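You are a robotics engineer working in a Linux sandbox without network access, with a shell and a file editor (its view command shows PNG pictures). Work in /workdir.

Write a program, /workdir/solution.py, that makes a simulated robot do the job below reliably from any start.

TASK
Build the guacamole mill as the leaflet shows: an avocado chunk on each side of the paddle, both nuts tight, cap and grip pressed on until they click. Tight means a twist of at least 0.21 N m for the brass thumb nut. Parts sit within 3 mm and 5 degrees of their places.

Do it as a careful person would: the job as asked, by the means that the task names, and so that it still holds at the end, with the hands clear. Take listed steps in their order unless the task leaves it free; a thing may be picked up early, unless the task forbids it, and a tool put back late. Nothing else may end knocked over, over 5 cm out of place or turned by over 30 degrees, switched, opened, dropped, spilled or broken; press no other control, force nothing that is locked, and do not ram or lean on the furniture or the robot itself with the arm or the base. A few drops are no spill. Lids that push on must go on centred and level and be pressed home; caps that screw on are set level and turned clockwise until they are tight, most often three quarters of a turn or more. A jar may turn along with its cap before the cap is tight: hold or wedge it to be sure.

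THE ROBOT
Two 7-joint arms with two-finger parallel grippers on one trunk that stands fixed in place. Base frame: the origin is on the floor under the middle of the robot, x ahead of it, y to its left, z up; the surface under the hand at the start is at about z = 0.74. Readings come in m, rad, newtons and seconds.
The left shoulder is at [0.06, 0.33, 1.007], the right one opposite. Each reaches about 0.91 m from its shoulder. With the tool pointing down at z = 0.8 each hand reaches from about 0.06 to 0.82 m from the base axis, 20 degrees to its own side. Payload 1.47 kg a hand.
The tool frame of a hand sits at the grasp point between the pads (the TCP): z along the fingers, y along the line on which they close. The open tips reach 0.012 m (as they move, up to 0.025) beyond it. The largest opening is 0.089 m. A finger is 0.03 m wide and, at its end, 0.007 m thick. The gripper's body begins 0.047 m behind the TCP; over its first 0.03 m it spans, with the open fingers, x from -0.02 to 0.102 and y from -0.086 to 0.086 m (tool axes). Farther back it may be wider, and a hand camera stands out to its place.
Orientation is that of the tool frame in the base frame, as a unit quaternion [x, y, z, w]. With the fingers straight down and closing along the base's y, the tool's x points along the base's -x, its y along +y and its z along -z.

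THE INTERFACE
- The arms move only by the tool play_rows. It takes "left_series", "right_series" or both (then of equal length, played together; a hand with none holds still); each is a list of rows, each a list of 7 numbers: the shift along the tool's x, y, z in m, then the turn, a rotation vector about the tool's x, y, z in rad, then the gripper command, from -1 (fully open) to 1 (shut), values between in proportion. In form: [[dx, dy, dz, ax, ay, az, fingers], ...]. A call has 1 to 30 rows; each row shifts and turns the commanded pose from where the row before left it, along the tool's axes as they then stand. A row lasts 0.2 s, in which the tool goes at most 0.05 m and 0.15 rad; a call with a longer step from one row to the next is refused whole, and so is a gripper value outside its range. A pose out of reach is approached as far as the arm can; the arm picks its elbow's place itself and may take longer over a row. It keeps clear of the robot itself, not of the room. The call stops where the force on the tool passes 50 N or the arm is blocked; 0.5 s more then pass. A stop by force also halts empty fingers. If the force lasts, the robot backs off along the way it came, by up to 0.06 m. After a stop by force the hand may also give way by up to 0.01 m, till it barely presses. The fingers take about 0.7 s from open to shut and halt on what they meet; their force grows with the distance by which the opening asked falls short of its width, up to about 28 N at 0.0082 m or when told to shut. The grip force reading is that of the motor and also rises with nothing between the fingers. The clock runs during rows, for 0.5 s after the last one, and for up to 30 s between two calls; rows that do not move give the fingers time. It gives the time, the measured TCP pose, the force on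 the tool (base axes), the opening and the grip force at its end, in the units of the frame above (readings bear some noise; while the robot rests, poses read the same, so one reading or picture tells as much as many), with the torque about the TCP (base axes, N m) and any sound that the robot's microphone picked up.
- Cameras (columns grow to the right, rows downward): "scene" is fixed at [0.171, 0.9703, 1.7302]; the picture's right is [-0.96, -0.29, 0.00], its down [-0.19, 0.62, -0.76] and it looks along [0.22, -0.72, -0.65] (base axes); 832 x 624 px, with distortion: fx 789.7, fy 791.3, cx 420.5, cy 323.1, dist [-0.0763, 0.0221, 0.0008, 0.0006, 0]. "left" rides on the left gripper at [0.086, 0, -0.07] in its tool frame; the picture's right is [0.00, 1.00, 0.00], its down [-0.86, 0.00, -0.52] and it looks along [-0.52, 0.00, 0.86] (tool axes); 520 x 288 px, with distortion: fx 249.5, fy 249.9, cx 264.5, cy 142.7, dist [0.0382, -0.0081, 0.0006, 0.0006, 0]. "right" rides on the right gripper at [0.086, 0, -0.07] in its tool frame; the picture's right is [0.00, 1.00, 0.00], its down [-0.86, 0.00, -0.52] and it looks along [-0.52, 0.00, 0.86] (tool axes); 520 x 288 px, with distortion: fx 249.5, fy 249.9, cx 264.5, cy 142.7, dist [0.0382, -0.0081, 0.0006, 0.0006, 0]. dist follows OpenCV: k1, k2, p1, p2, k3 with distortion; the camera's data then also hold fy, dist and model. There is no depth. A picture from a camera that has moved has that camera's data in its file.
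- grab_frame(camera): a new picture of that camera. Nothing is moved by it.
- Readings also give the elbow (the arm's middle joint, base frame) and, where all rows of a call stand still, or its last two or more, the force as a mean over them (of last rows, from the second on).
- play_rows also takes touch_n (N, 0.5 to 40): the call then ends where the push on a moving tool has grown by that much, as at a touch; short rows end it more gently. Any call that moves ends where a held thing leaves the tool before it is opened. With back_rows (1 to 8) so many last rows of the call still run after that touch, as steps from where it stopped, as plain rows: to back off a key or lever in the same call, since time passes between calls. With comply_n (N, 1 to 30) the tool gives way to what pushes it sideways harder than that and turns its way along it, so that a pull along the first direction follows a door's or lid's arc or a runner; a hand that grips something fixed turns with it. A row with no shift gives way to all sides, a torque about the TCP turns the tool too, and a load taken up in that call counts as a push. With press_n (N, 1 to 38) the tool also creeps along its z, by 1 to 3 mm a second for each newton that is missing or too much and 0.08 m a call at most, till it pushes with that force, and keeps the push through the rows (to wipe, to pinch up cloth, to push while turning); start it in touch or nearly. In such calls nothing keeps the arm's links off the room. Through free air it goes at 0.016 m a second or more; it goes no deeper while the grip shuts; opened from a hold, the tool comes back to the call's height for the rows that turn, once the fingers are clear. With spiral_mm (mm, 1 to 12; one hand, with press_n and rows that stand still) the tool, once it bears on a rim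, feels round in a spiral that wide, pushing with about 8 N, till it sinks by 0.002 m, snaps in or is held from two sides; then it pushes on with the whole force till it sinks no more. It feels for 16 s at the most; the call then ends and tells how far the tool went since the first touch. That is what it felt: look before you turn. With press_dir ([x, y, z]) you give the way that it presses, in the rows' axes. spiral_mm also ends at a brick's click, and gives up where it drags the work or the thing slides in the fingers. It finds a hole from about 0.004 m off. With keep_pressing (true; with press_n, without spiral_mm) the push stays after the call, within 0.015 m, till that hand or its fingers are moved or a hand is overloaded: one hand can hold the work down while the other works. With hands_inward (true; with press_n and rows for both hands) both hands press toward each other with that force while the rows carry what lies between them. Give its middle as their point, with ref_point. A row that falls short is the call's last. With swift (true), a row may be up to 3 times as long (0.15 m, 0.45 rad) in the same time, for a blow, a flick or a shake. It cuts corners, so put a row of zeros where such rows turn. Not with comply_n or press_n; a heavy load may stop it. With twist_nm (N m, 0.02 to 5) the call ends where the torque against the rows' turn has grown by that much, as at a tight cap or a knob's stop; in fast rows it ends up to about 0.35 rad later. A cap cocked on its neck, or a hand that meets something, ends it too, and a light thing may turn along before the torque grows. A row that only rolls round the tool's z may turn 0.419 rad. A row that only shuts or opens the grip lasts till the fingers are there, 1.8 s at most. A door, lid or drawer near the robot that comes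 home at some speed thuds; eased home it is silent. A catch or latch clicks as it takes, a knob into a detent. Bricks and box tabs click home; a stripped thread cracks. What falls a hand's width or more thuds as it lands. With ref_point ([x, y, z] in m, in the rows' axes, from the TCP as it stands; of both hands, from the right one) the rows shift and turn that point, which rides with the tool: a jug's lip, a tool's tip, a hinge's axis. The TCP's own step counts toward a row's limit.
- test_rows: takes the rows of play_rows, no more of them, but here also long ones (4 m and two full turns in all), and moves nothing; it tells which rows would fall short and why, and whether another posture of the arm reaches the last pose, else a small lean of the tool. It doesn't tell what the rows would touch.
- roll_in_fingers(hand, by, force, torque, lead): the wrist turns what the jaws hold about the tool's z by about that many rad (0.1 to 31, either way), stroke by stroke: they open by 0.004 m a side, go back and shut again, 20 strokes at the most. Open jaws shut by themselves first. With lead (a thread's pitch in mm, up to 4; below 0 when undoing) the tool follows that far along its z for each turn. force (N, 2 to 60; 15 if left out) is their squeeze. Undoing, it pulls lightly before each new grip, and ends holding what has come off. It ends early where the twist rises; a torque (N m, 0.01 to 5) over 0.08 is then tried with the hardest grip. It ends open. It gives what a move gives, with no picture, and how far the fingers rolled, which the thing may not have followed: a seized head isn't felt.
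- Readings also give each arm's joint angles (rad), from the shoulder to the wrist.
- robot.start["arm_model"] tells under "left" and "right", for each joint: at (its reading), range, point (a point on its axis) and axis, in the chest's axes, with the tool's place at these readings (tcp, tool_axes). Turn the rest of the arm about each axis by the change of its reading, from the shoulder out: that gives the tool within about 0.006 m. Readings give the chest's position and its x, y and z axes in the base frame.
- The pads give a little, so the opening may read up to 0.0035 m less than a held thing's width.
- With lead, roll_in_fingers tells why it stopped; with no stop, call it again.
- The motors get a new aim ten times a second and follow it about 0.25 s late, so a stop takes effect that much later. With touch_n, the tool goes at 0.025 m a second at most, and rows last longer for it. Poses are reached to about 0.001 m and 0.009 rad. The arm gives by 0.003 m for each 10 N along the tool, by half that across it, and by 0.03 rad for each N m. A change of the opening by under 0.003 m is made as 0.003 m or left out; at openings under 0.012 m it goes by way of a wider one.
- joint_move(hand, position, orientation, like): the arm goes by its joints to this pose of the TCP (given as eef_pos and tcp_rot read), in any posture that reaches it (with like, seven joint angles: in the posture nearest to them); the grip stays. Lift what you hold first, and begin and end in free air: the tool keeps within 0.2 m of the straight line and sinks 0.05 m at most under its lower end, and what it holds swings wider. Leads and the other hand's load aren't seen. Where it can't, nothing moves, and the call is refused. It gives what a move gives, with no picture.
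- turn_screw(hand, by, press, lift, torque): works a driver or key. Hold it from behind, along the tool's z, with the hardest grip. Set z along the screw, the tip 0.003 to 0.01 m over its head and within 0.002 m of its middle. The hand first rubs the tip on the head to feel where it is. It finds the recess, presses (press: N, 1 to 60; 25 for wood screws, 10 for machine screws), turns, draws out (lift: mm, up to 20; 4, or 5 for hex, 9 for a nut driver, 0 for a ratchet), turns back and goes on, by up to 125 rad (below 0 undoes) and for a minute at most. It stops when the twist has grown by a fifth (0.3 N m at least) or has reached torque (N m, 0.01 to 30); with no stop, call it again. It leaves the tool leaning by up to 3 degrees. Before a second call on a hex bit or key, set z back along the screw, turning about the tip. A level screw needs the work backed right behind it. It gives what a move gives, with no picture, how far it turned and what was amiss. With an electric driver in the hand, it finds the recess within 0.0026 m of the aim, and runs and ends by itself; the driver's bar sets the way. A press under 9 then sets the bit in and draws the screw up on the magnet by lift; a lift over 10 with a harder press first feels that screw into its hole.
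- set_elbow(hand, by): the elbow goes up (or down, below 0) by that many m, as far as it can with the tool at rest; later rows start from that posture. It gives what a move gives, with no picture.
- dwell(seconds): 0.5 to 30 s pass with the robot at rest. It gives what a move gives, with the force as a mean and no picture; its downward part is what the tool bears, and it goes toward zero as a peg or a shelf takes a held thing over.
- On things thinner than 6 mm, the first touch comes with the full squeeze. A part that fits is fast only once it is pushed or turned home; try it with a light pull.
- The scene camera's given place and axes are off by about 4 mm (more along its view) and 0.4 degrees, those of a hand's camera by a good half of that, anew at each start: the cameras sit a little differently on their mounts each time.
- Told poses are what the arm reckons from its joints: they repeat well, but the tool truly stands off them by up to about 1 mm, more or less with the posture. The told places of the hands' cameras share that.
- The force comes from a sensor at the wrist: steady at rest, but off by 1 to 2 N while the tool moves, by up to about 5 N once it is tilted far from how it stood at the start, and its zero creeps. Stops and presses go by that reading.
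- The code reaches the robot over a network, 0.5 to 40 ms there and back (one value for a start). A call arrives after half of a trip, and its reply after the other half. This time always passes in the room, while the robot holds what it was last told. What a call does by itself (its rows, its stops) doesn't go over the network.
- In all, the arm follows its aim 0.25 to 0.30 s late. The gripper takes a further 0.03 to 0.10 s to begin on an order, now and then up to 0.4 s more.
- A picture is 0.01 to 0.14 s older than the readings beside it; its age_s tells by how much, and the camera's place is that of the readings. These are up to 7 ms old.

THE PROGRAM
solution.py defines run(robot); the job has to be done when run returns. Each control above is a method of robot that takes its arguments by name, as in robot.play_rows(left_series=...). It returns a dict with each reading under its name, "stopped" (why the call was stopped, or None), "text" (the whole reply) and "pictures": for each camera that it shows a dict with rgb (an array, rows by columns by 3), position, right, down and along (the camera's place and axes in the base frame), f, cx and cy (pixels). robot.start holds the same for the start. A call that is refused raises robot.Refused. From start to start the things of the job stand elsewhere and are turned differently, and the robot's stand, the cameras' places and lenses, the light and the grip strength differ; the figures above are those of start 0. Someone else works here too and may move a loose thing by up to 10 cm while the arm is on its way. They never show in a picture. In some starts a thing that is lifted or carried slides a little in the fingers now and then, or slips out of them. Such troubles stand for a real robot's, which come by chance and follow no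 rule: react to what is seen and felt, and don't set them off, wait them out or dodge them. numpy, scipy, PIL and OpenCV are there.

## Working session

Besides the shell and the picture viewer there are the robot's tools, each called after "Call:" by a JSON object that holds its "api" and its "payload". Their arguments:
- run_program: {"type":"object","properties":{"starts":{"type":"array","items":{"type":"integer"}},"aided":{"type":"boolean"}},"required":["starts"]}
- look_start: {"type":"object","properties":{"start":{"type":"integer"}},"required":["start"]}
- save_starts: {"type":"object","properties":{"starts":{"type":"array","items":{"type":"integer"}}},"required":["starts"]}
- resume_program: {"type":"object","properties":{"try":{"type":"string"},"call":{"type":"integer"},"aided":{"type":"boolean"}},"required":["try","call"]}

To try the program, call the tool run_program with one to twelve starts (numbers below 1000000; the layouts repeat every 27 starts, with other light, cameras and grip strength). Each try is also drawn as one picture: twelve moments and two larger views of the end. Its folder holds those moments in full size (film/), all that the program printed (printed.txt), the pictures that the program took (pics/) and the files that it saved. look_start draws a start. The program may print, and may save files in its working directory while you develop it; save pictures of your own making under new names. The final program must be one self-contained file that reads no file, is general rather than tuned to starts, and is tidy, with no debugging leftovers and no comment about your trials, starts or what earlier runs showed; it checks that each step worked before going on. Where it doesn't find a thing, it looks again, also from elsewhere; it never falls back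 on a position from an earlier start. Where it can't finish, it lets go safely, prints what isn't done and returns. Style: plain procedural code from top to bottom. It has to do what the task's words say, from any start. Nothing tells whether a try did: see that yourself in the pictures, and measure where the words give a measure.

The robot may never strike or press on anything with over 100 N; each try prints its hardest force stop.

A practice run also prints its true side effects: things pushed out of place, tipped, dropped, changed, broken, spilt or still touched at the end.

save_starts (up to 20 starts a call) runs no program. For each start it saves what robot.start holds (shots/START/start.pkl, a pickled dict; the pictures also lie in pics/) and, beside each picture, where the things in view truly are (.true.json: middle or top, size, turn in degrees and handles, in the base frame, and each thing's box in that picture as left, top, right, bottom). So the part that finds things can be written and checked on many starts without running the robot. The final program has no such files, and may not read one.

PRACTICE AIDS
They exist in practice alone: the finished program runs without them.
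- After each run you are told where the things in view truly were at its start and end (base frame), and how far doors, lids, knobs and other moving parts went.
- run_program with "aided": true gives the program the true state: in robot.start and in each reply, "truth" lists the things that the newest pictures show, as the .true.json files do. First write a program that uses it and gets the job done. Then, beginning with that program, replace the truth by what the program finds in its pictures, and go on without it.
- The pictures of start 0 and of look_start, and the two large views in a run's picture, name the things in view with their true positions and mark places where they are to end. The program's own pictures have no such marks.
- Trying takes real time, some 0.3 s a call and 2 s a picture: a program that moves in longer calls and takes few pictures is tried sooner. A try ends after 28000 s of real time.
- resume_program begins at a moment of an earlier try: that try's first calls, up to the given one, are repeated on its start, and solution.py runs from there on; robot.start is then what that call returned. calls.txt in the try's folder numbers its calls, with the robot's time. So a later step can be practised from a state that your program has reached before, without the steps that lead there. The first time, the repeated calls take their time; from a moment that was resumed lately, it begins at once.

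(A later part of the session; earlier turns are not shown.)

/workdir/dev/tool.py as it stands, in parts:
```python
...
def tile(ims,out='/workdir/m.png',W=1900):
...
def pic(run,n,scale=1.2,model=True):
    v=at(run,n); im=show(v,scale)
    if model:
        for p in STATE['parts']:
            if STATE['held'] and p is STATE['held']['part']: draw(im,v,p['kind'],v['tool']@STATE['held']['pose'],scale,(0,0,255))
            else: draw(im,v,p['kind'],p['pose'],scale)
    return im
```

```bash
cd /workdir; cat dev/dbg.py dev/e4.py dev/tool.py dev/bench.py
```

```text
import pickle as _pk, time as _tm
np.set_printoptions(precision=4, suppress=True, linewidth=170)
_command = command
_LOG = {'n': 0}
def log(*a):
    with open('log.txt', 'a') as f: print('%6.1f' % STATE['readings']['time'], *a, file=f)
def command(name, **k):
    _LOG['n'] += 1
    r = _command(name, **k)
    h = k.get('hand') or k.get('camera') or ('left' if 'left_series' in k else 'right')
    if name == 'grab_frame':
        _pk.dump({'pic': r['pictures'][h], 'hand': h, 'width': STATE['readings'][h + '_width'], 'mount': STATE['mount'].get(h), 'truth': r.get('truth'), 'tag': _LOG.get('tag'), 'parts': STATE.get('parts'), 'held': STATE.get('held'), 'bench': STATE.get('bench'), 'cradles': STATE.get('cradles')}, open('v%03d.pkl' % _LOG['n'], 'wb'))
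        log('#%d' % _LOG['n'], 'look', h, _LOG.get('tag'))
    elif name != 'test_rows':
        o = {a: b for a, b in k.items() if not a.endswith('series') and a not in ('press_dir', 'hand', 'position', 'orientation', 'like')}
        extra = {a: b for a, b in r.items() if not a.startswith(('left_', 'right_', 'chest', 'left j', 'right j')) and a not in ('time', 'text', 'stopped', 'pictures', 'truth')}
        log('#%d' % _LOG['n'], name, h[0], o or '', np.array(r[h + '_eef_pos']), 'F', r[h + '_ft_force'], 'T', r[h + '_ft_torque'], 'w', r[h + '_width'], r[h + '_gripper_force'], (r['stopped'] or '')[:95], extra or '')
    return r


def run(robot):
    get_ready(robot)
    survey(find_base())
    for p in STATE['parts']: log(p['kind'], '%.2f' % p['score'], middle_of(p), '%.0f' % lean_of(p['pose']))
    for kind in ('long spacer', 'long spacer', 'bowl', 'deck', 'hopper', 'sieve', 'paddle', 'chunk', 'chunk'):
        _LOG['tag'] = kind
        log('=====', kind)
        try:
            fit_next(kind)
        except Setback as e:
            print('setback', kind, e); return
import sys,pickle,glob,json,os
for f in sorted(glob.glob('/workdir/dev/[1-7][0-9]_*.py')): exec(compile(open(f).read(),f,'exec'))
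np.set_printoptions(precision=4,suppress=True,linewidth=170)
log=lambda *a: None
def start_mount(s,h):
    st=pickle.load(open(f'/workdir/shots/{s}/start.pkl','rb'))
    return calibrate([make_view(st['pictures'][h],0.089,CAMERA_MOUNT)])
def oldview(run,name,s,h,w=0.089):
    return make_view(pickle.load(open(f'/workdir/runs/{run}/{name}.pkl','rb')),w,start_mount(s,h))
def rectify(v,o,a,b,ra,rb,res,grid=0.005):
    A,B=np.meshgrid(np.arange(ra[0],ra[1],res),np.arange(rb[1],rb[0],-res))
    uv=project(v,np.array(o)+A[...,None]*np.array(a)+B[...,None]*np.array(b)).astype(np.float32)
    im=cv2.remap(v['image'],uv[...,0],uv[...,1],cv2.INTER_CUBIC)
    im=(255*(im.clip(0,255)/255)**0.8).astype(np.uint8)[:,:,::-1].copy(); ov=im.copy()
    for k in range(-60,61):
        col=(0,0,255) if k==0 else (255,0,0) if k%2==0 else (255,255,0)
        c=int(round((k*grid-ra[0])/res)); cv2.line(ov,(c,0),(c,im.shape[0]),col,1)
        c=int(round((rb[1]-k*grid)/res)); cv2.line(ov,(0,c),(im.shape[1],c),col,1)
    return cv2.addWeighted(im,0.65,ov,0.35,0)
def side(v,o,ra,rb,res,grid=0.005):
    d=unit((np.array(o)-v['eye'][:3,3])*[1,1,0]); return rectify(v,o,np.cross(d,Z),Z,ra,rb,res,grid)
def tile(ims,out='/workdir/m.png',W=1900):
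    rows=[[]];x=0
    for i in ims:
        if x+i.shape[1]>W and rows[-1]: rows.append([]);x=0
        rows[-1].append(i);x+=i.shape[1]+4
    H=sum(max(i.shape[0] for i in r)+4 for r in rows);Wd=max(sum(i.shape[1]+4 for i in r) for r in rows);O=np.zeros((H,Wd,3),np.uint8);y=0
    for r in rows:
        x=0
        for i in r: O[y:y+i.shape[0],x:x+i.shape[1]]=i;x+=i.shape[1]+4
        y+=max(i.shape[0] for i in r)+4
    cv2.imwrite(out,O)
class Fake:
    class Refused(Exception): pass
    def __init__(s,n): s.start=pickle.load(open(f'/workdir/shots/{n}/start.pkl','rb'))
def load(path):
    d=pickle.load(open(path,'rb')); v=make_view(d['pic'],d['width'] if d['width'] is not None else 0.089,d['mount']); v['rec']=d; v['name']=path; return v
def views(run): return [load(f) for f in sorted(glob.glob(f'/workdir/runs/{run}/v*.pkl'))]
def show(v,scale=1,text=None):
    im=cv2.resize((255*(v['image'].clip(0,255)/255)**0.8).astype(np.uint8)[:,:,::-1],None,fx=scale,fy=scale,interpolation=cv2.INTER_CUBIC).copy()
    cv2.putText(im,text or (os.path.basename(v['name'])[:4]+' '+str(v['rec']['tag'])),(3,14),0,0.5,(0,255,255),1); return im
def tri(*pairs):
    A=np.zeros((3,3));B=np.zeros(3)
    for v,px in pairs:
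        d=unit(rays(v,px));M=np.eye(3)-np.outer(d,d);A+=M;B+=M@v['eye'][:3,3]
    return np.linalg.solve(A,B)
NAMES={'mill base':'base','little blue bowl':'bowl','hopper deck':'deck','steel hopper':'hopper','sieve disc':'sieve','mashing paddle':'paddle','peeled avocado chunk':'chunk','bearing bridge':'bridge','black crank':'crank','brass thumb nut':'nut','brass shaft cap':'cap','green crank grip':'grip','long spacer':'long spacer','short spacer':'short spacer','mill leaflet':'leaflet'}
def true_pose(t):
    k=NAMES[t['name']]; b=KINDS[k]['body']; c=(b.min(0)+b.max(0))/2
    R=turn(Z*np.radians(t['yaw']+90))
    return k,frame(np.array(t['centre'])-R@c,R)
def draw(im,v,kind,pose,scale,col=(0,255,0)):
    for c,sp,px,n in contours(v,kind,pose):
        for p in px: cv2.circle(im,tuple(np.round(((p+.5)*scale-.5)*16).astype(int).tolist()),10,col,-1,cv2.LINE_AA,4)
def crop(im,v,kind,pose,scale,pad=14):
    p=project(v,apply(pose,KINDS[kind]['body'])); lo=np.maximum((p.min(0)-pad)*scale,0).astype(int); hi=np.maximum((p.max(0)+pad)*scale,1).astype(int); return im[lo[1]:hi[1],lo[0]:hi[0]].copy()
def surveys():
    out={}
    for s in (0,1,2,5,7,11,12,14):
        out[s]=[]
        for n,h in (('s0','left'),('s1','right'),('s2','right')):
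            v=oldview(f'008_start{s}',n,s,h); v['truth']=pickle.load(open(f'/workdir/runs/008_start{s}/{n}.pkl','rb'))['truth']; v['name']=f'{s}{n}'; v['rec']={'tag':''}; out[s].append(v)
    return out
sys.path.insert(0,'/workdir')
def alltruth(s,V=()):
    T={}
    for f in glob.glob(f'/workdir/shots/{s%27}/pics/*.true.json'):
        for t in json.load(open(f))['things']: T[t['name'],tuple(np.round(t['centre'],2))]=t
    for v in V:
        for t in v.get('truth') or []: T[t['name'],tuple(np.round(t['centre'],2))]=t
    return [t for t in T.values() if t['name'] in NAMES]
def compare(parts,T):
    o=''; used=set()
    for p in parts:
        b=KINDS[p['kind']]['body']; c=apply(p['pose'],(b.min(0)+b.max(0))/2)
        C=[t for t in T if NAMES[t['name']]==p['kind']]
        if not C: o+=' ?%s(%.2f,%s,L%d)'%(p['kind'],p['score'],np.round(c,3),lean_of(p['pose'])); continue
        t=min(C,key=lambda t:np.linalg.norm(c-t['centre'])); e=(c-t['centre'])*1000; used.add(id(t))
        dl=min(lean_of(p['pose']),180-lean_of(p['pose']))-min(t['tilt'],180-t['tilt'])
        if np.abs(e).max()>3.5 or abs(dl)>6 or p['score']<0.5: o+=' %s(%.2f e%s L%d/%d)'%(p['kind'],p['score'],np.round(e).astype(int),lean_of(p['pose']),t['tilt'])
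    for k in KINDS:
        n=sum(p['kind']==k for p in parts)
        if n<KINDS[k]['count'] and k!='leaflet': o+=' MISSING '+k
    return o
def setup(run,s):
    STATE.pop('bench',None); get_ready(Fake(s%27)); V=views(run)
    for v in V: v['truth']=v['rec']['truth']
    p=[p for p in sort_out(sightings('base',V[:2])+sightings('deck',V[:2]),[]) if p['kind']=='base'][0]
    p.update(pose=p['pose'] @ frame(axes=turn(Z * np.pi * (p['pose'][0, 0] < 0))), placed=True)
    STATE['parts'],STATE['bench']=[p],p['pose']
    for v in V: v.pop('clear',None)
    return V
def overlay(V,parts,scale=1.2):
    ims=[]
    for v in V:
        im=show(v,scale)
        for p in parts: draw(im,v,p['kind'],p['pose'],scale)
        ims.append(im)
    return ims
def why(hand,poses,openings,points,rise):
    poses=np.array(poses); angles,good=postures(hand,poses); above,ga=postures(hand,[shifted(p,Z*rise) for p in poses],angles); ag=arm_gaps(hand,angles,points)
    for i,p in enumerate(poses):
        B=hand_boxes(openings[0]); gs=[min(gap_to(points,shifted(p,Z*h),b[None]) for h in np.linspace(0,rise,3)) for b in B]
        print('   hd %4.0f tilt %2.0f'%(np.degrees(np.arctan2(p[1,0],p[0,0])),180-lean_of(p)),good[i],ga[i],angles[i].round(2),'dq %.2f arm %.3f head %.4f gap %.4f box %d'%(np.abs(above[i]-angles[i]).max(),ag[i],min(headroom(p,hand_boxes(o)) for o in openings),min(gs),np.argmin(gs)))
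def build_to(last):
    for kind in PLACES:
        if kind==last: return
        for n in range(KINDS[kind]['count']):
            L=loose(kind)
            if L: STATE['parts']=[p for p in STATE['parts'] if p is not L[0]]
            STATE['parts'].append({'kind':kind,'pose':places(kind)[n],'placed':True,'score':1,'place':n})
def at(run,n,start=None):
    v=load(f'/workdir/runs/{run}/v{n:03d}.pkl'); r=v['rec']
    if 'robot' not in STATE: get_ready(Fake(int(run.split('start')[1])%27))
    STATE['parts'],STATE['held']=r['parts'],r['held']; STATE['cradles']=r.get('cradles') or []
    STATE['bench']=r['bench'] if r.get('bench') is not None else r['parts'][0]['pose']
    return v
def pic(run,n,scale=1.2,model=True):
    v=at(run,n); im=show(v,scale)
    if model:
        for p in STATE['parts']:
            if STATE['held'] and p is STATE['held']['part']: draw(im,v,p['kind'],v['tool']@STATE['held']['pose'],scale,(0,0,255))
            else: draw(im,v,p['kind'],p['pose'],scale)
    return im
exec(open('/workdir/dev/tool.py').read())
R=[]
for run in sorted(glob.glob('/workdir/runs/01[12]_*')):
    s=int(run.split('start')[1]); run=os.path.basename(run); V=[v for v in views(run) if run[:3]=='011' or v['rec']['tag'] is None]
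    T=alltruth(s); STATE.pop('bench',None)
    for h in HANDS:
        own=[v for v in V if v['rec']['hand']==h]; m=calibrate([v for v in own if v['opening']>0.08]); E=[]
        for v in own:
            v['eye']=v['tool']@m
            for t in T:
                k,P=true_pose(t)
                if t['tilt']>1 or k not in('base','deck','bridge','sieve','hopper','bowl'): continue
                if visible(v,apply(P,KINDS[k]['solids'][0])).mean()<0.8: continue
                P[2,3]=min([0.752,0.761,0.74],key=lambda z:abs(z-P[2,3]))
                Q,sh=fit(k,P,[v],(3,3,0.01),(0.01,0.01,2),reaches=(5,3,2))
                if sh<0.5: continue
                e=(Q[:3,3]-P[:3,3])*1000; a=unit(v['tool'][:3,0]*[1,1,0]); b=np.cross(Z,a); d=P[:3,3]-v['eye'][:3,3]
                E.append([e@a,e@b,d@a/-d[2],d@b/-d[2],e[0],e[1]])
        E=np.array(E); R.append(E); print(s,h,len(E),'along %.1f lat %.1f | sd %.1f %.1f | world %.1f %.1f'%(*E[:,:2].mean(0),*E[:,:2].std(0),*E[:,4:].mean(0)))
E=np.vstack(R); A=np.c_[np.ones(len(E)),E[:,2:4]]; print(np.linalg.lstsq(A,E[:,:2],rcond=None)[0])
```

View /workdir/start0/pics/000_scene.png

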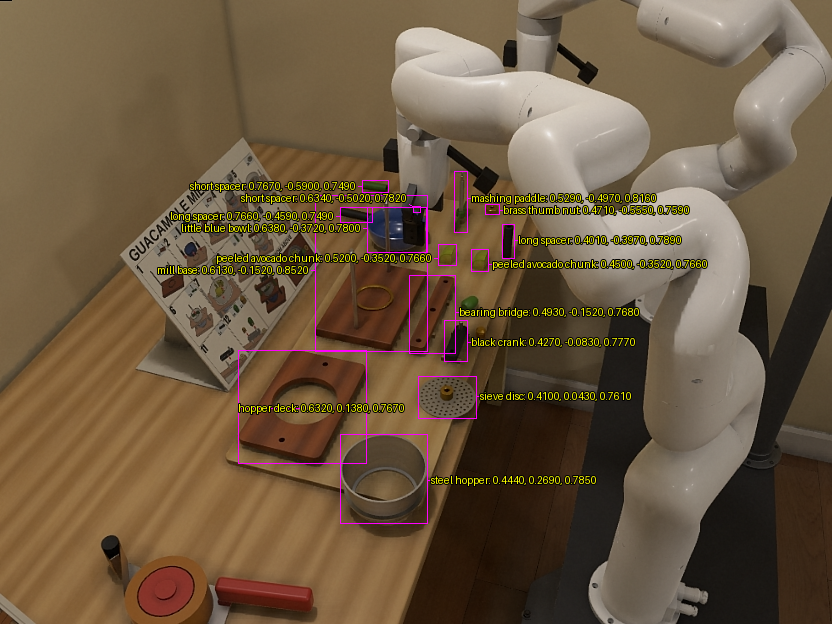

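```bash
cd /workdir; ls runs runs/012_start1; cat runs/012_start1/log.txt | cut -c1-230 | tail -70; ls pics shots/0 shots/0/pics
```

```text
runs:
003_start3
004_start4
005_start4
006_start4
007_start3
008_start0
008_start1
008_start11
008_start12
008_start14
008_start2
008_start5
008_start7
009_start1
009_start12
009_start18
009_start9
010_start1
010_start12
011_start27
011_start28
011_start30
011_start31
011_start32
011_start38
011_start41
011_start45
012_start1
012_start10
012_start21
012_start6

runs/012_start1:
calls.txt
film
film.png
log.txt
pics
printed.txt
solution.py
v004.pkl
v006.pkl
v008.pkl
v010.pkl
v012.pkl
v015.pkl
v017.pkl
v021.pkl
v027.pkl
v030.pkl
v035.pkl
v039.pkl
v044.pkl
  19.6 #10 look right None
  20.9 #11 joint_move r  [ 0.5924 -0.3645  1.0378] F [1.0, -0.8, 0.6] T [0.13, 0.13, -0.05] w 0.0887 0.1  
  20.9 #12 look right None
  24.6 #13 joint_move r  [ 0.26   -0.3499  1.1398] F [0.0, 0.2, -0.4] T [-0.04, 0.01, 0.01] w 0.0887 0.0  
  27.8 #14 joint_move l  [0.4407 0.2815 1.0378] F [0.1, -0.3, 0.0] T [0.05, 0.01, 0.02] w 0.0887 0.1  
  27.8 #15 look left None
  32.9 #16 joint_move l  [0.499  0.1967 1.037 ] F [0.0, -0.1, 0.0] T [0.01, 0.0, 0.02] w 0.0887 0.0  
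  32.9 #17 look left None
  32.9 base 0.78 [ 0.5665 -0.0417  0.761 ] 0
  32.9 leaflet 1.00 [ 0.8181 -0.0782  0.8712] 0
  32.9 grip 0.88 [ 0.3636 -0.166   0.7648] 90
  32.9 bridge 0.87 [ 0.4426 -0.0411  0.768 ] 0
  32.9 deck 0.85 [0.588  0.2479 0.767 ] 0
  32.9 short spacer 0.82 [ 0.3786 -0.2913  0.782 ] 0
  32.9 cap 0.82 [ 0.3413 -0.0352  0.7611] 0
  32.9 long spacer 0.80 [ 0.4411 -0.4614  0.7894] 0
  32.9 short spacer 0.79 [ 0.4811 -0.3091  0.7821] 0
  32.9 bowl 0.79 [ 0.5873 -0.2633  0.78  ] 0
  32.9 chunk 0.78 [ 0.3961 -0.2406  0.7666] 0
  32.9 crank 0.78 [0.379  0.0286 0.7669] 0
  32.9 long spacer 0.78 [ 0.6533 -0.3761  0.7895] 0
  32.9 nut 0.74 [ 0.5597 -0.4044  0.759 ] 0
  32.9 chunk 0.73 [ 0.4665 -0.2412  0.7666] 0
  32.9 sieve 0.70 [0.4153 0.1643 0.7536] 0
  32.9 paddle 0.61 [ 0.4748 -0.3854  0.7658] 0
  32.9 nut 0.58 [ 0.3296 -0.3332  0.7561] 61
  32.9 hopper 0.55 [0.4185 0.3104 0.8179] 0
  32.9 ===== long spacer
  51.5 #18 joint_move l  [0.2598 0.5598 1.1404] F [-0.1, -0.1, 0.0] T [0.01, -0.01, 0.0] w 0.0887 0.1  
  53.8 #19 joint_move r  [ 0.6538 -0.3766  0.8916] F [0.3, 0.3, 0.0] T [-0.04, 0.03, 0.0] w 0.0887 0.1  
  55.3 #20 play_rows r  [ 0.6537 -0.3766  0.8915] F [0.0, 0.6, -0.2] T [-0.09, 0.0, 0.0] w 0.0415 0.0  {"right joints allow a turn about the tool's z of": [3.665, -3.142]}
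  55.3 #21 look right long spacer
  55.3 hover long spacer 0.8153473416521404 [-0.0003 -0.0007  0.0002] [-0.017  -0.0195 -3.9462] 0.42943332027143616
  56.7 #22 play_rows r  [ 0.6528 -0.3747  0.8712] F [0.3, 0.3, 0.2] T [-0.05, 0.06, 0.0] w 0.0415 0.0  {"right joints allow a turn about the tool's z of": [3.665, -3.316]}
  59.4 #23 play_rows r {'touch_n': 5} [ 0.6527 -0.3751  0.8314] F [0.2, 0.2, 0.0] T [-0.04, 0.02, 0.01] w 0.0415 0.0  {"right joints allow a turn about the tool's z of": [3.665, -3.316]}
  60.5 #24 play_rows r  [ 0.6527 -0.3751  0.8315] F [0.2, 0.2, 0.1] T [-0.04, 0.04, 0.01] w 0.0189 27.9  {"right joints allow a turn about the tool's z of": [3.665, -3.316]}
  61.9 #25 play_rows r  [ 0.653  -0.3748  0.8437] F [0.1, 0.3, -0.5] T [-0.05, 0.01, 0.01] w 0.0189 28.2  {"right joints allow a turn about the tool's z of": [3.665, -3.316]}
  63.2 #26 play_rows r  [ 0.6529 -0.3749  0.8926] F [0.2, 0.3, -0.5] T [-0.05, 0.03, 0.0] w 0.0189 27.4  {"right joints allow a turn about the tool's z of": [3.665, -3.316]}
  63.2 #27 look right long spacer
  63.2 in hand 0.6209532465276175 [-0.0019  0.0004 -0.0014] [0.0973 0.4259 0.0052]
  65.5 #28 joint_move r  [0.5682 0.0511 1.064 ] F [0.4, -0.5, -1.0] T [0.06, 0.05, 0.0] w 0.0189 28.9  
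  66.4 #29 play_rows r  [0.568  0.0507 1.0438] F [-0.2, 0.1, -0.4] T [-0.02, -0.02, 0.02] w 0.0189 27.4  {"right joints allow a turn about the tool's z of": [3.142, -3.316]}
  66.4 #30 look right long spacer
  66.4 in hand 0.7730145824539407 [-0.0004  0.0003 -0.0009] [ 0.208  -0.4148  0.0058]
  67.4 #31 play_rows r  [0.5697 0.0512 1.0366] F [0.5, 0.0, -0.1] T [-0.02, 0.08, 0.0] w 0.0189 27.9  {"right joints allow a turn about the tool's z of": [3.142, -3.316]}
  69.8 #32 play_rows r {'touch_n': 3} [0.5696 0.0512 1.0309] F [0.1, 0.5, 0.1] T [-0.08, 0.01, 0.01] w 0.0189 27.8 stopped in row 9 (right hand): the force on the tool changed by as much as was asked; the commanded pose now lies o
  69.8 left 0.11900421189675947 [0.0001 0.0003]
  83.4 #33 play_rows r {'press_n': 8, 'spiral_mm': 4, 'press_dir': [0.002330513132621388, 0.006821647788710805, 0.9999740165774239]} [0.5659 0.0499 0.9506] F [0.2, 0.3, -0.2] T [-0.05, 0.02, 0.01] w 0.0189 27.7  {"right joints all
  83.4 , 0.01]
right_width: 0.0189
right_gripper_force: 27.7
right_joint angles: [0.62, 0.583, 0.035, 1.285, -0.021, 1.271, 0.138]
right_elbow: [0.226, -0.209, 1.223]
right joints allow a turn about the tool's z of: [3.142, -3.491]
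the right tool went since the first touch: [-0.0038, -0.0013, -0.0804]
chest position: [0.0002, -0.0001, 1.007]
chest axes: [[1.0, 0.0, 0.0], [0.0, 1.0, 0.0], [0.0, 0.0, 1.0]]
  86.1 #34 play_rows r {'touch_n': 4} [0.5662 0.05   0.9101] F [0.3, 0.4, -0.4] T [-0.06, 0.04, 0.0] w 0.0189 28.2  {"right joints allow a turn about the tool's z of": [3.142, -3.491]}
  86.1 left -0.0018111710872191766 [0.0003 0.0001]
  86.1 #35 look right long spacer
  87.1 #36 play_rows r  [0.5662 0.0499 0.9102] F [0.3, 0.2, -0.1] T [-0.04, 0.04, 0.02] w 0.0276 0.1  {"right joints allow a turn about the tool's z of": [3.142, -3.491]}
  88.4 #37 play_rows r  [0.5661 0.0496 0.9248] F [0.5, 0.6, -0.5] T [-0.1, 0.08, 0.0] w 0.0276 0.1  {"right joints allow a turn about the tool's z of": [3.142, -3.491]}
  90.1 #38 play_rows r  [0.5666 0.0502 1.0417] F [0.3, 0.2, -0.5] T [-0.04, 0.04, 0.01] w 0.0276 0.1  {"right joints allow a turn about the tool's z of": [3.142, -3.316]}
  90.1 #39 look right long spacer
  90.1 ===== long spacer
  95.5 #40 play_rows r  [0.5665 0.0502 1.0626] F [0.5, -0.1, 0.4] T [0.0, 0.11, -0.02] w 0.0276 0.1  {"right joints allow a turn about the tool's z of": [2.967, -3.316]}
  97.3 #41 joint_move r  [ 0.46   -0.4677  0.9226] F [0.9, 0.3, -1.3] T [-0.04, 0.21, 0.05] w 0.0276 0.1  
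  98.2 #42 play_rows r  [ 0.4616 -0.4658  0.8777] F [0.8, 0.2, -0.8] T [-0.02, 0.16, 0.03] w 0.0276 0.1  {"right joints allow a turn about the tool's z of": [4.014, -3.84]}
  99.2 #43 play_rows r  [ 0.4614 -0.4661  0.8784] F [0.3, 0.5, -0.7] T [-0.06, 0.09, 0.05] w 0.0415 0.0  {"right joints allow a turn about the tool's z of": [4.014, -3.84]}
  99.2 #44 look right long spacer
pics:
l0_2.png
l0_5.png
l0_8.png
l1_2.png
l1_5.png
l1_8.png
l2_2.png
l2_5.png
l2_8.png

shots/0:
pics
start.pkl

shots/0/pics:
000_left.json
000_left.png
000_left.true.json
000_right.json
000_right.png
000_right.true.json
000_scene.json
000_scene.png
000_scene.true.json
```

```bash
cd /workdir; cat > /tmp/a.py <<'E'
exec(open('/workdir/dev/tool.py').read())
tile([pic('012_start1',n,1.2) for n in (4,21,27,30,35,39)])
E
python3 /tmp/a.py; cat dump2.py | head -30; python3 dump2.py | head -40; cat runs/012_start1/calls.txt | head -20
```

```text
import json,sys,glob,pickle,numpy as np
def truth(s):
    seen={}
    for ss in [s,s+27]:
      for c in ['scene','left','right']:
        try:
          for t in json.load(open(f'shots/{ss}/pics/000_{c}.true.json'))['things']:
            seen[(t['name'],tuple(t['centre']))]=t
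        except FileNotFoundError: pass
    return [t for k,t in sorted(seen.items())]
if __name__=='__main__':
  ab={'bearing bridge':'brg','black crank':'crk','brass thumb nut':'nut','hopper deck':'deck','little blue bowl':'bowl','long spacer':'L','short spacer':'S','mashing paddle':'pad','peeled avocado chunk':'av','sieve disc':'sv','steel hopper':'hop'}
  for s in range(27):
    T=truth(s)
    b=[t for t in T if t['name']=='mill base'][0]
    a=np.radians(b['yaw']+90); R=np.array([[np.cos(a),np.sin(a)],[-np.sin(a),np.cos(a)]])
    print(s,'base',b['centre'],b['yaw'])
    o=''
    for t in T:
        if t is b: continue
        p=R@(np.array(t['centre'][:2])-b['centre'][:2])*1000
        o+=' %s(%d,%d,%d y%d%s)'%(ab.get(t['name'],t['name']),p[0],p[1],t['centre'][2]*1000,t['yaw']-b['yaw'],' T%d'%t['tilt'] if t['tilt'] else '')
    print('   ',o)
0 base [0.613, -0.152, 0.852] -90.0
     brg(-120,0,768 y0) crk(-186,68,777 y0) nut(-142,-403,759 y108) nut(24,-438,752 y49 T50) deck(19,290,767 y0) bowl(25,-220,780 y0) L(-211,-245,789 y-90) L(153,-307,749 y-5 T90) pad(-83,-345,816 y0) av(-162,-199,766 y0) av(-92,-199,766 y0) S(21,-350,782 y190) S(154,-437,749 y179 T90) sv(-203,195,761 y240) hop(-168,421,785 y75)
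1 base [0.564, -0.042, 0.852] -91.0
     brg(-120,0,768 y0) crk(-185,67,777 y0) brass shaft cap(-221,4,761 y193) nut(-232,-295,752 y116 T52) nut(0,-362,759 y-86) deck(17,290,767 y0) bowl(25,-219,780 y0) L(-117,-421,789 y-42) L(93,-331,789 y257) pad(-83,-345,816 y0) av(-162,-200,766 y0) av(-92,-200,766 y0) S(-179,-252,782 y-74) S(-78,-268,782 y43) sv(-151,204,761 y0) hop(-152,349,785 y0)
2 base [0.515, 0.0, 0.852] -90.0
     brg(-120,0,768 y0) crk(-185,69,777 y0) nut(-134,-396,759 y67) nut(51,-349,759 y48) deck(20,290,767 y0) bowl(25,-220,780 y0) L(127,-238,777 y-39) L(156,-417,749 y4 T90) pad(-85,-345,816 y0) av(-163,-200,766 y0) av(-93,-200,766 y0) S(-209,-198,782 y-47) S(69,-476,749 y90 T90) sv(-150,205,761 y0) hop(-150,350,785 y0)
3 base [0.565, -0.05, 0.852] -90.0
     brg(-119,0,768 y0) crk(-184,69,777 y0) nut(-221,-400,759 y217) nut(-182,-283,759 y-78) deck(20,290,767 y0) bowl(134,-298,774 y8 T13) L(-167,-469,749 y89 T90) L(116,-185,777 y222) pad(-84,-345,816 y0) av(-162,-200,766 y0) av(-92,-200,766 y0) S(-98,-418,782 y-84) S(44,-478,749 y-86 T90) sv(-191,206,761 y242) hop(-138,419,785 y85)
4 base [0.465, 0.0, 0.852] -90.0
     brg(-120,0,768 y0) crk(-185,69,777 y0) brass shaft cap(-169,-135,761 y172) nut(-212,-279,759 y-60) nut(-21,-405,759 y-28) deck(19,290,767 y0) bowl(33,-225,780 y261) L(-150,-420,789 y127) L(142,-86,755 y167 T85) pad(-85,-345,816 y0) av(-163,-200,766 y0) av(-93,-200,766 y0) S(51,-473,749 y-87 T90) S(97,-345,782 y24) sv(-183,202,761 y-14) hop(-183,384,785 y142)
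5 base [0.465, -0.05, 0.852] -90.0
     brg(-120,0,768 y0) crk(-185,69,777 y0) nut(-196,-441,750 y-10 T30) nut(-39,-356,759 y-20) deck(19,290,767 y0) bowl(24,-220,780 y0) L(-127,-271,789 y167) L(114,-312,777 y-4) pad(-85,-345,816 y0) av(-163,-200,766 y0) av(-93,-200,766 y0) S(-218,-190,782 y-43) S(-50,-420,782 y64) sv(-150,205,761 y0) hop(-181,393,785 y248)
6 base [0.459, -0.153, 0.852] -91.0
     brg(-120,0,768 y0) crk(-185,67,777 y0) nut(-128,-289,759 y-20) nut(-7,-429,759 y-32) deck(17,290,767 y0) bowl(25,-219,780 y0) L(58,-344,789 y154) L(120,-66,777 y-47) pad(-82,-345,816 y0) av(-162,-200,766 y0) av(-92,-200,766 y0) S(-129,-360,782 y-79) S(-71,-418,782 y206) sv(-206,207,761 y188) hop(-161,413,785 y221)
7 base [0.615, -0.05, 0.852] -90.0
     brg(-120,0,768 y0) crk(-185,69,777 y0) nut(-235,-279,749 y170 T25) nut(-165,-289,759 y71) deck(20,290,767 y0) bowl(25,-220,780 y0) L(84,-410,789 y-71) L(134,-255,777 y43) pad(-84,-345,816 y0) av(-162,-200,766 y0) av(-92,-200,766 y0) S(-192,-382,782 y57) S(21,-409,782 y134) sv(-192,205,761 y13) hop(-184,387,785 y-8)
8 base [0.565, -0.05, 0.852] -90.0
     brg(-119,0,768 y0) crk(-184,69,777 y0) nut(-211,-419,759 y205) nut(-158,-361,759 y262) deck(20,290,767 y0) bowl(25,-220,780 y0) L(-234,-293,777 y231) L(19,-313,789 y-39) pad(-84,-345,816 y0) av(-162,-200,766 y0) av(-92,-200,766 y0) S(-28,-359,782 y252) S(137,-412,749 y183 T90) sv(-149,205,761 y0) hop(-176,369,785 y161)
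9 base [0.563, -0.063, 0.852] -90.0
     brg(-119,-1,768 y0) crk(-184,68,777 y0) nut(-219,-392,759 y-4) nut(-206,-271,759 y238) deck(19,290,767 y0) bowl(26,-219,780 y0) L(92,-371,789 y161) L(131,-277,777 y251) pad(-82,-346,816 y0) av(-161,-201,766 y0) av(-91,-201,766 y0) S(-108,-426,782 y130) S(-19,-314,782 y243) sv(-171,209,761 y102) hop(-181,418,785 y237)
10 base [0.613, -0.1, 0.852] -89.0
     brg(-120,0,768 y0) crk(-184,68,777 y0) nut(-188,-393,759 y103) nut(-137,-336,759 y143) deck(19,289,767 y0) bowl(44,-202,780 y102) L(-18,-362,789 y97) L(101,-317,789 y265) pad(-83,-345,816 y0) av(-162,-201,766 y0) av(-92,-200,766 y0) S(-207,-283,782 y90) S(-94,-253,782 y83) sv(-150,203,761 y0) hop(-154,369,785 y266)
11 base [0.508, -0.06, 0.852] -90.0
     brg(-120,1,768 y0) crk(-185,69,777 y0) nut(-33,-427,759 y235) nut(110,-350,754 y155 T65) deck(20,290,767 y0) bowl(24,-220,780 y0) L(-223,-304,789 y150) L(54,-330,789 y0) pad(-86,-345,816 y0) av(-164,-199,766 y0) av(-94,-200,766 y0) S(-139,-256,782 y206) S(82,-429,782 y66) sv(-165,231,761 y13) hop(-191,439,781 y187 T10)
12 base [0.565, -0.098, 0.852] -90.0
     brg(-119,0,768 y0) crk(-184,69,777 y0) brass shaft cap(-57,141,761 y8) nut(-166,-417,759 y193) nut(43,-357,759 y87) nut(44,-357,759 y87) deck(19,290,767 y0) bowl(25,-220,780 y0) L(-112,-419,789 y193) L(94,-328,789 y255) L(95,-328,789 y255) pad(-84,-345,816 y0) pad(-83,-345,816 y0) av(-162,-199,766 y0) av(-92,-199,766 y0) S(-209,-418,782 y6) S(146,-410,749 y178 T90) sv(-149,205,761 y0) hop(-188,436,782 y-74 T10)
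13 base [0.515, 0.0, 0.852] -90.0
     brg(-120,0,768 y0) crk(-185,69,777 y0) nut(-233,-408,753 y-31 T53) nut(-175,-402,759 y124) deck(20,290,767 y0) bowl(25,-220,780 y0) L(-185,-314,789 y-54) L(77,-327,789 y51) pad(-85,-345,816 y0) av(-164,-200,766 y0) av(-94,-200,766 y0) S(-200,-254,782 y134) S(-32,-427,782 y-76) sv(-186,206,761 y-17) hop(-168,415,785 y44)
14 base [0.515, -0.1, 0.852] -90.0
     brg(-120,0,768 y0) crk(-185,69,777 y0) nut(-210,-345,759 y75) nut(-34,-444,754 y-85 T90) deck(20,290,767 y0) bowl(53,-197,780 y2) L(95,-306,789 y11) L(157,-349,749 y180 T90) pad(-85,-345,816 y0) av(-163,-199,766 y0) av(-93,-199,766 y0) S(-115,-425,782 y69) S(58,-421,782 y62) sv(-205,198,761 y64) hop(-175,378,785 y-16)
15 base [0.465, 0.05, 0.852] -90.0
     brg(-120,0,768 y0) crk(-185,68,777 y0) nut(-161,-260,759 y85) nut(-89,-425,759 y118) deck(19,290,767 y0) bowl(24,-220,780 y0) L(-5,-330,789 y0) L(123,-251,777 y-40) pad(-85,-345,816 y0) av(-163,-200,766 y0) av(-93,-200,766 y0) S(-159,-423,782 y-72) S(13,-461,749 y260 T90) sv(-201,194,761 y172) hop(-159,375,785 y-52)
16 base [0.565, -0.05, 0.852] -90.0
     brg(-119,0,768 y0) crk(-184,69,777 y0) nut(-192,-396,759 y228) nut(114,-384,752 y-53 T50) deck(20,290,767 y0) bowl(25,-220,780 y0) L(-39,-319,789 y249) L(117,-144,777 y84) pad(-84,-345,816 y0) av(-162,-200,766 y0) av(-92,-200,766 y0) S(-208,-296,782 y44) S(-50,-468,749 y267 T90) sv(-149,205,761 y0) hop(-149,350,785 y0)
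17 base [0.615, -0.05, 0.852] -90.0
     brg(-120,0,768 y0) crk(-185,69,777 y0) nut(-221,-422,759 y166) nut(70,-438,752 y157 T52) deck(20,290,767 y0) bowl(43,-231,780 y97) L(-176,-256,789 y-39) L(11,-335,789 y-89) pad(-84,-345,816 y0) av(-162,-200,766 y0) av(-92,-200,766 y0) S(-168,-395,782 y46) S(-95,-466,749 y90 T90) sv(-149,205,761 y0) hop(-179,386,785 y71)
18 base [0.655, -0.1, 0.852] -90.0
     brg(-120,-1,768 y0) crk(-185,68,777 y0) nut(-173,-410,759 y239) nut(-157,-319,759 y180) deck(19,290,767 y0) bowl(27,-220,780 y0) L(149,-349,749 y-6 T90) L(151,-316,749 y180 T90) pad(-82,-346,816 y0) av(-162,-200,766 y0) av(-92,-200,766 y0) S(-60,-464,749 y-85 T90) S(84,-429,782 y6) sv(-151,204,761 y0) hop(-133,369,785 y93)
19 base [0.565, -0.1, 0.852] -90.0
     brg(-119,0,768 y0) crk(-184,69,777 y0) nut(-198,-352,759 y95) nut(-157,-403,759 y-70) deck(20,290,767 y0) bowl(25,-220,780 y0) L(19,-427,789 y-26) L(66,-317,789 y-80) pad(-84,-345,816 y0) av(-163,-199,766 y0) av(-93,-199,766 y0) S(-136,-310,782 y162) S(-6,-366,782 y84) sv(-196,196,761 y231) hop(-151,374,785 y-8)
1 1.2 s play_rows
2 4.7 s joint_move
3 10.0 s joint_move
4 10.0 s grab_frame
5 12.4 s joint_move
6 12.4 s grab_frame
7 14.4 s joint_move
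8 14.4 s grab_frame
9 19.6 s joint_move
10 19.6 s grab_frame
11 20.9 s joint_move
12 20.9 s grab_frame
13 24.6 s joint_move
14 27.8 s joint_move
15 27.8 s grab_frame
16 32.9 s joint_move
17 32.9 s grab_frame
18 51.5 s joint_move
19 53.8 s joint_move
20 55.3 s play_rowsTraceback (most recent call last):
  File "/tmp/a.py", line 2, in <module>
    tile([pic('012_start1',n,1.2) for n in (4,21,27,30,35,39)])
          ~~~^^^^^^^^^^^^^^^^^^^^
  File "<string>", line 119, in pic
  File "<string>", line 116, in at
IndexError: list index out of range
Exception ignored on flushing sys.stdout:
BrokenPipeError: [Errno 32] Broken pipe
```

View /workdir/m.png

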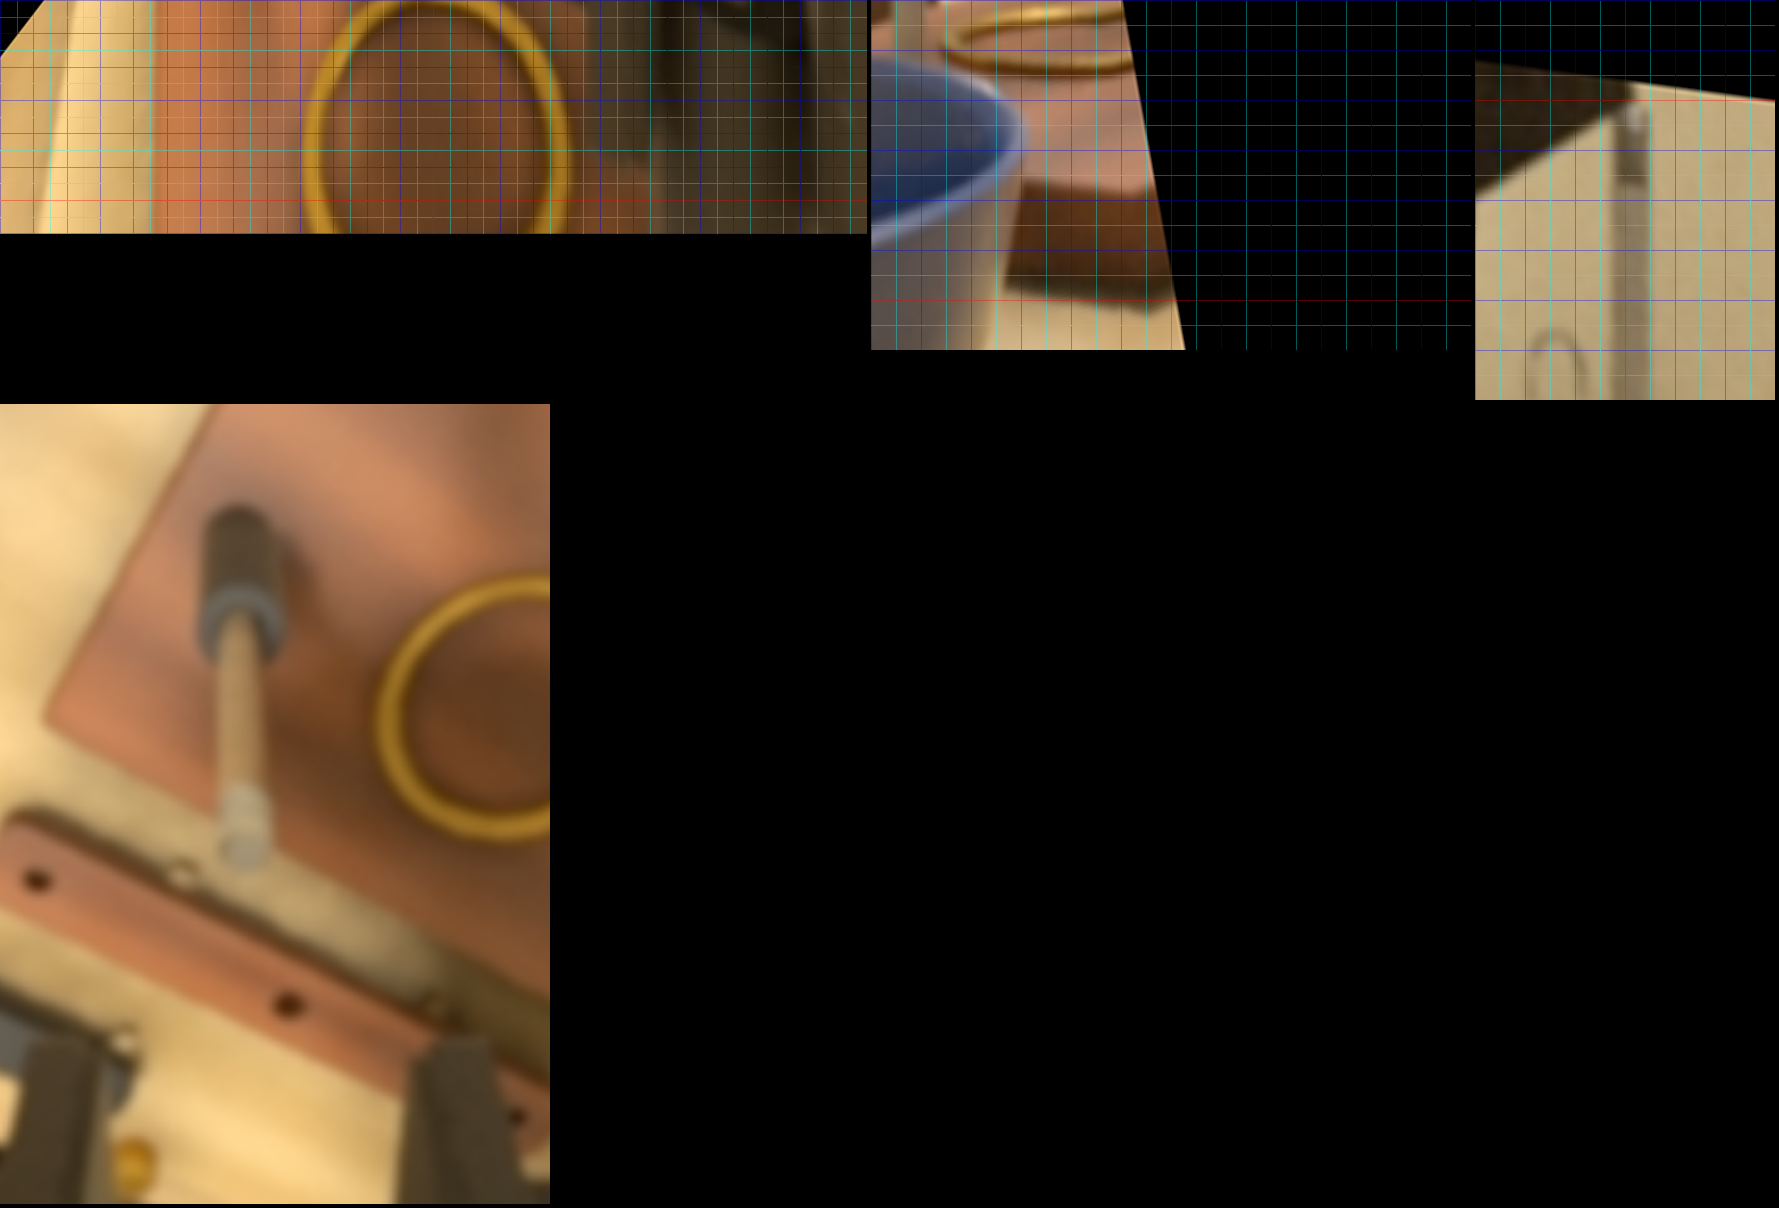

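```bash
cd /workdir; cat > /tmp/a.py <<'E'
exec(open('/workdir/dev/tool.py').read())
tile([pic('012_start1',n,1.2) for n in (6,21,27,30,35,39)])
E
python3 /tmp/a.py
```

```text
(no output)
```

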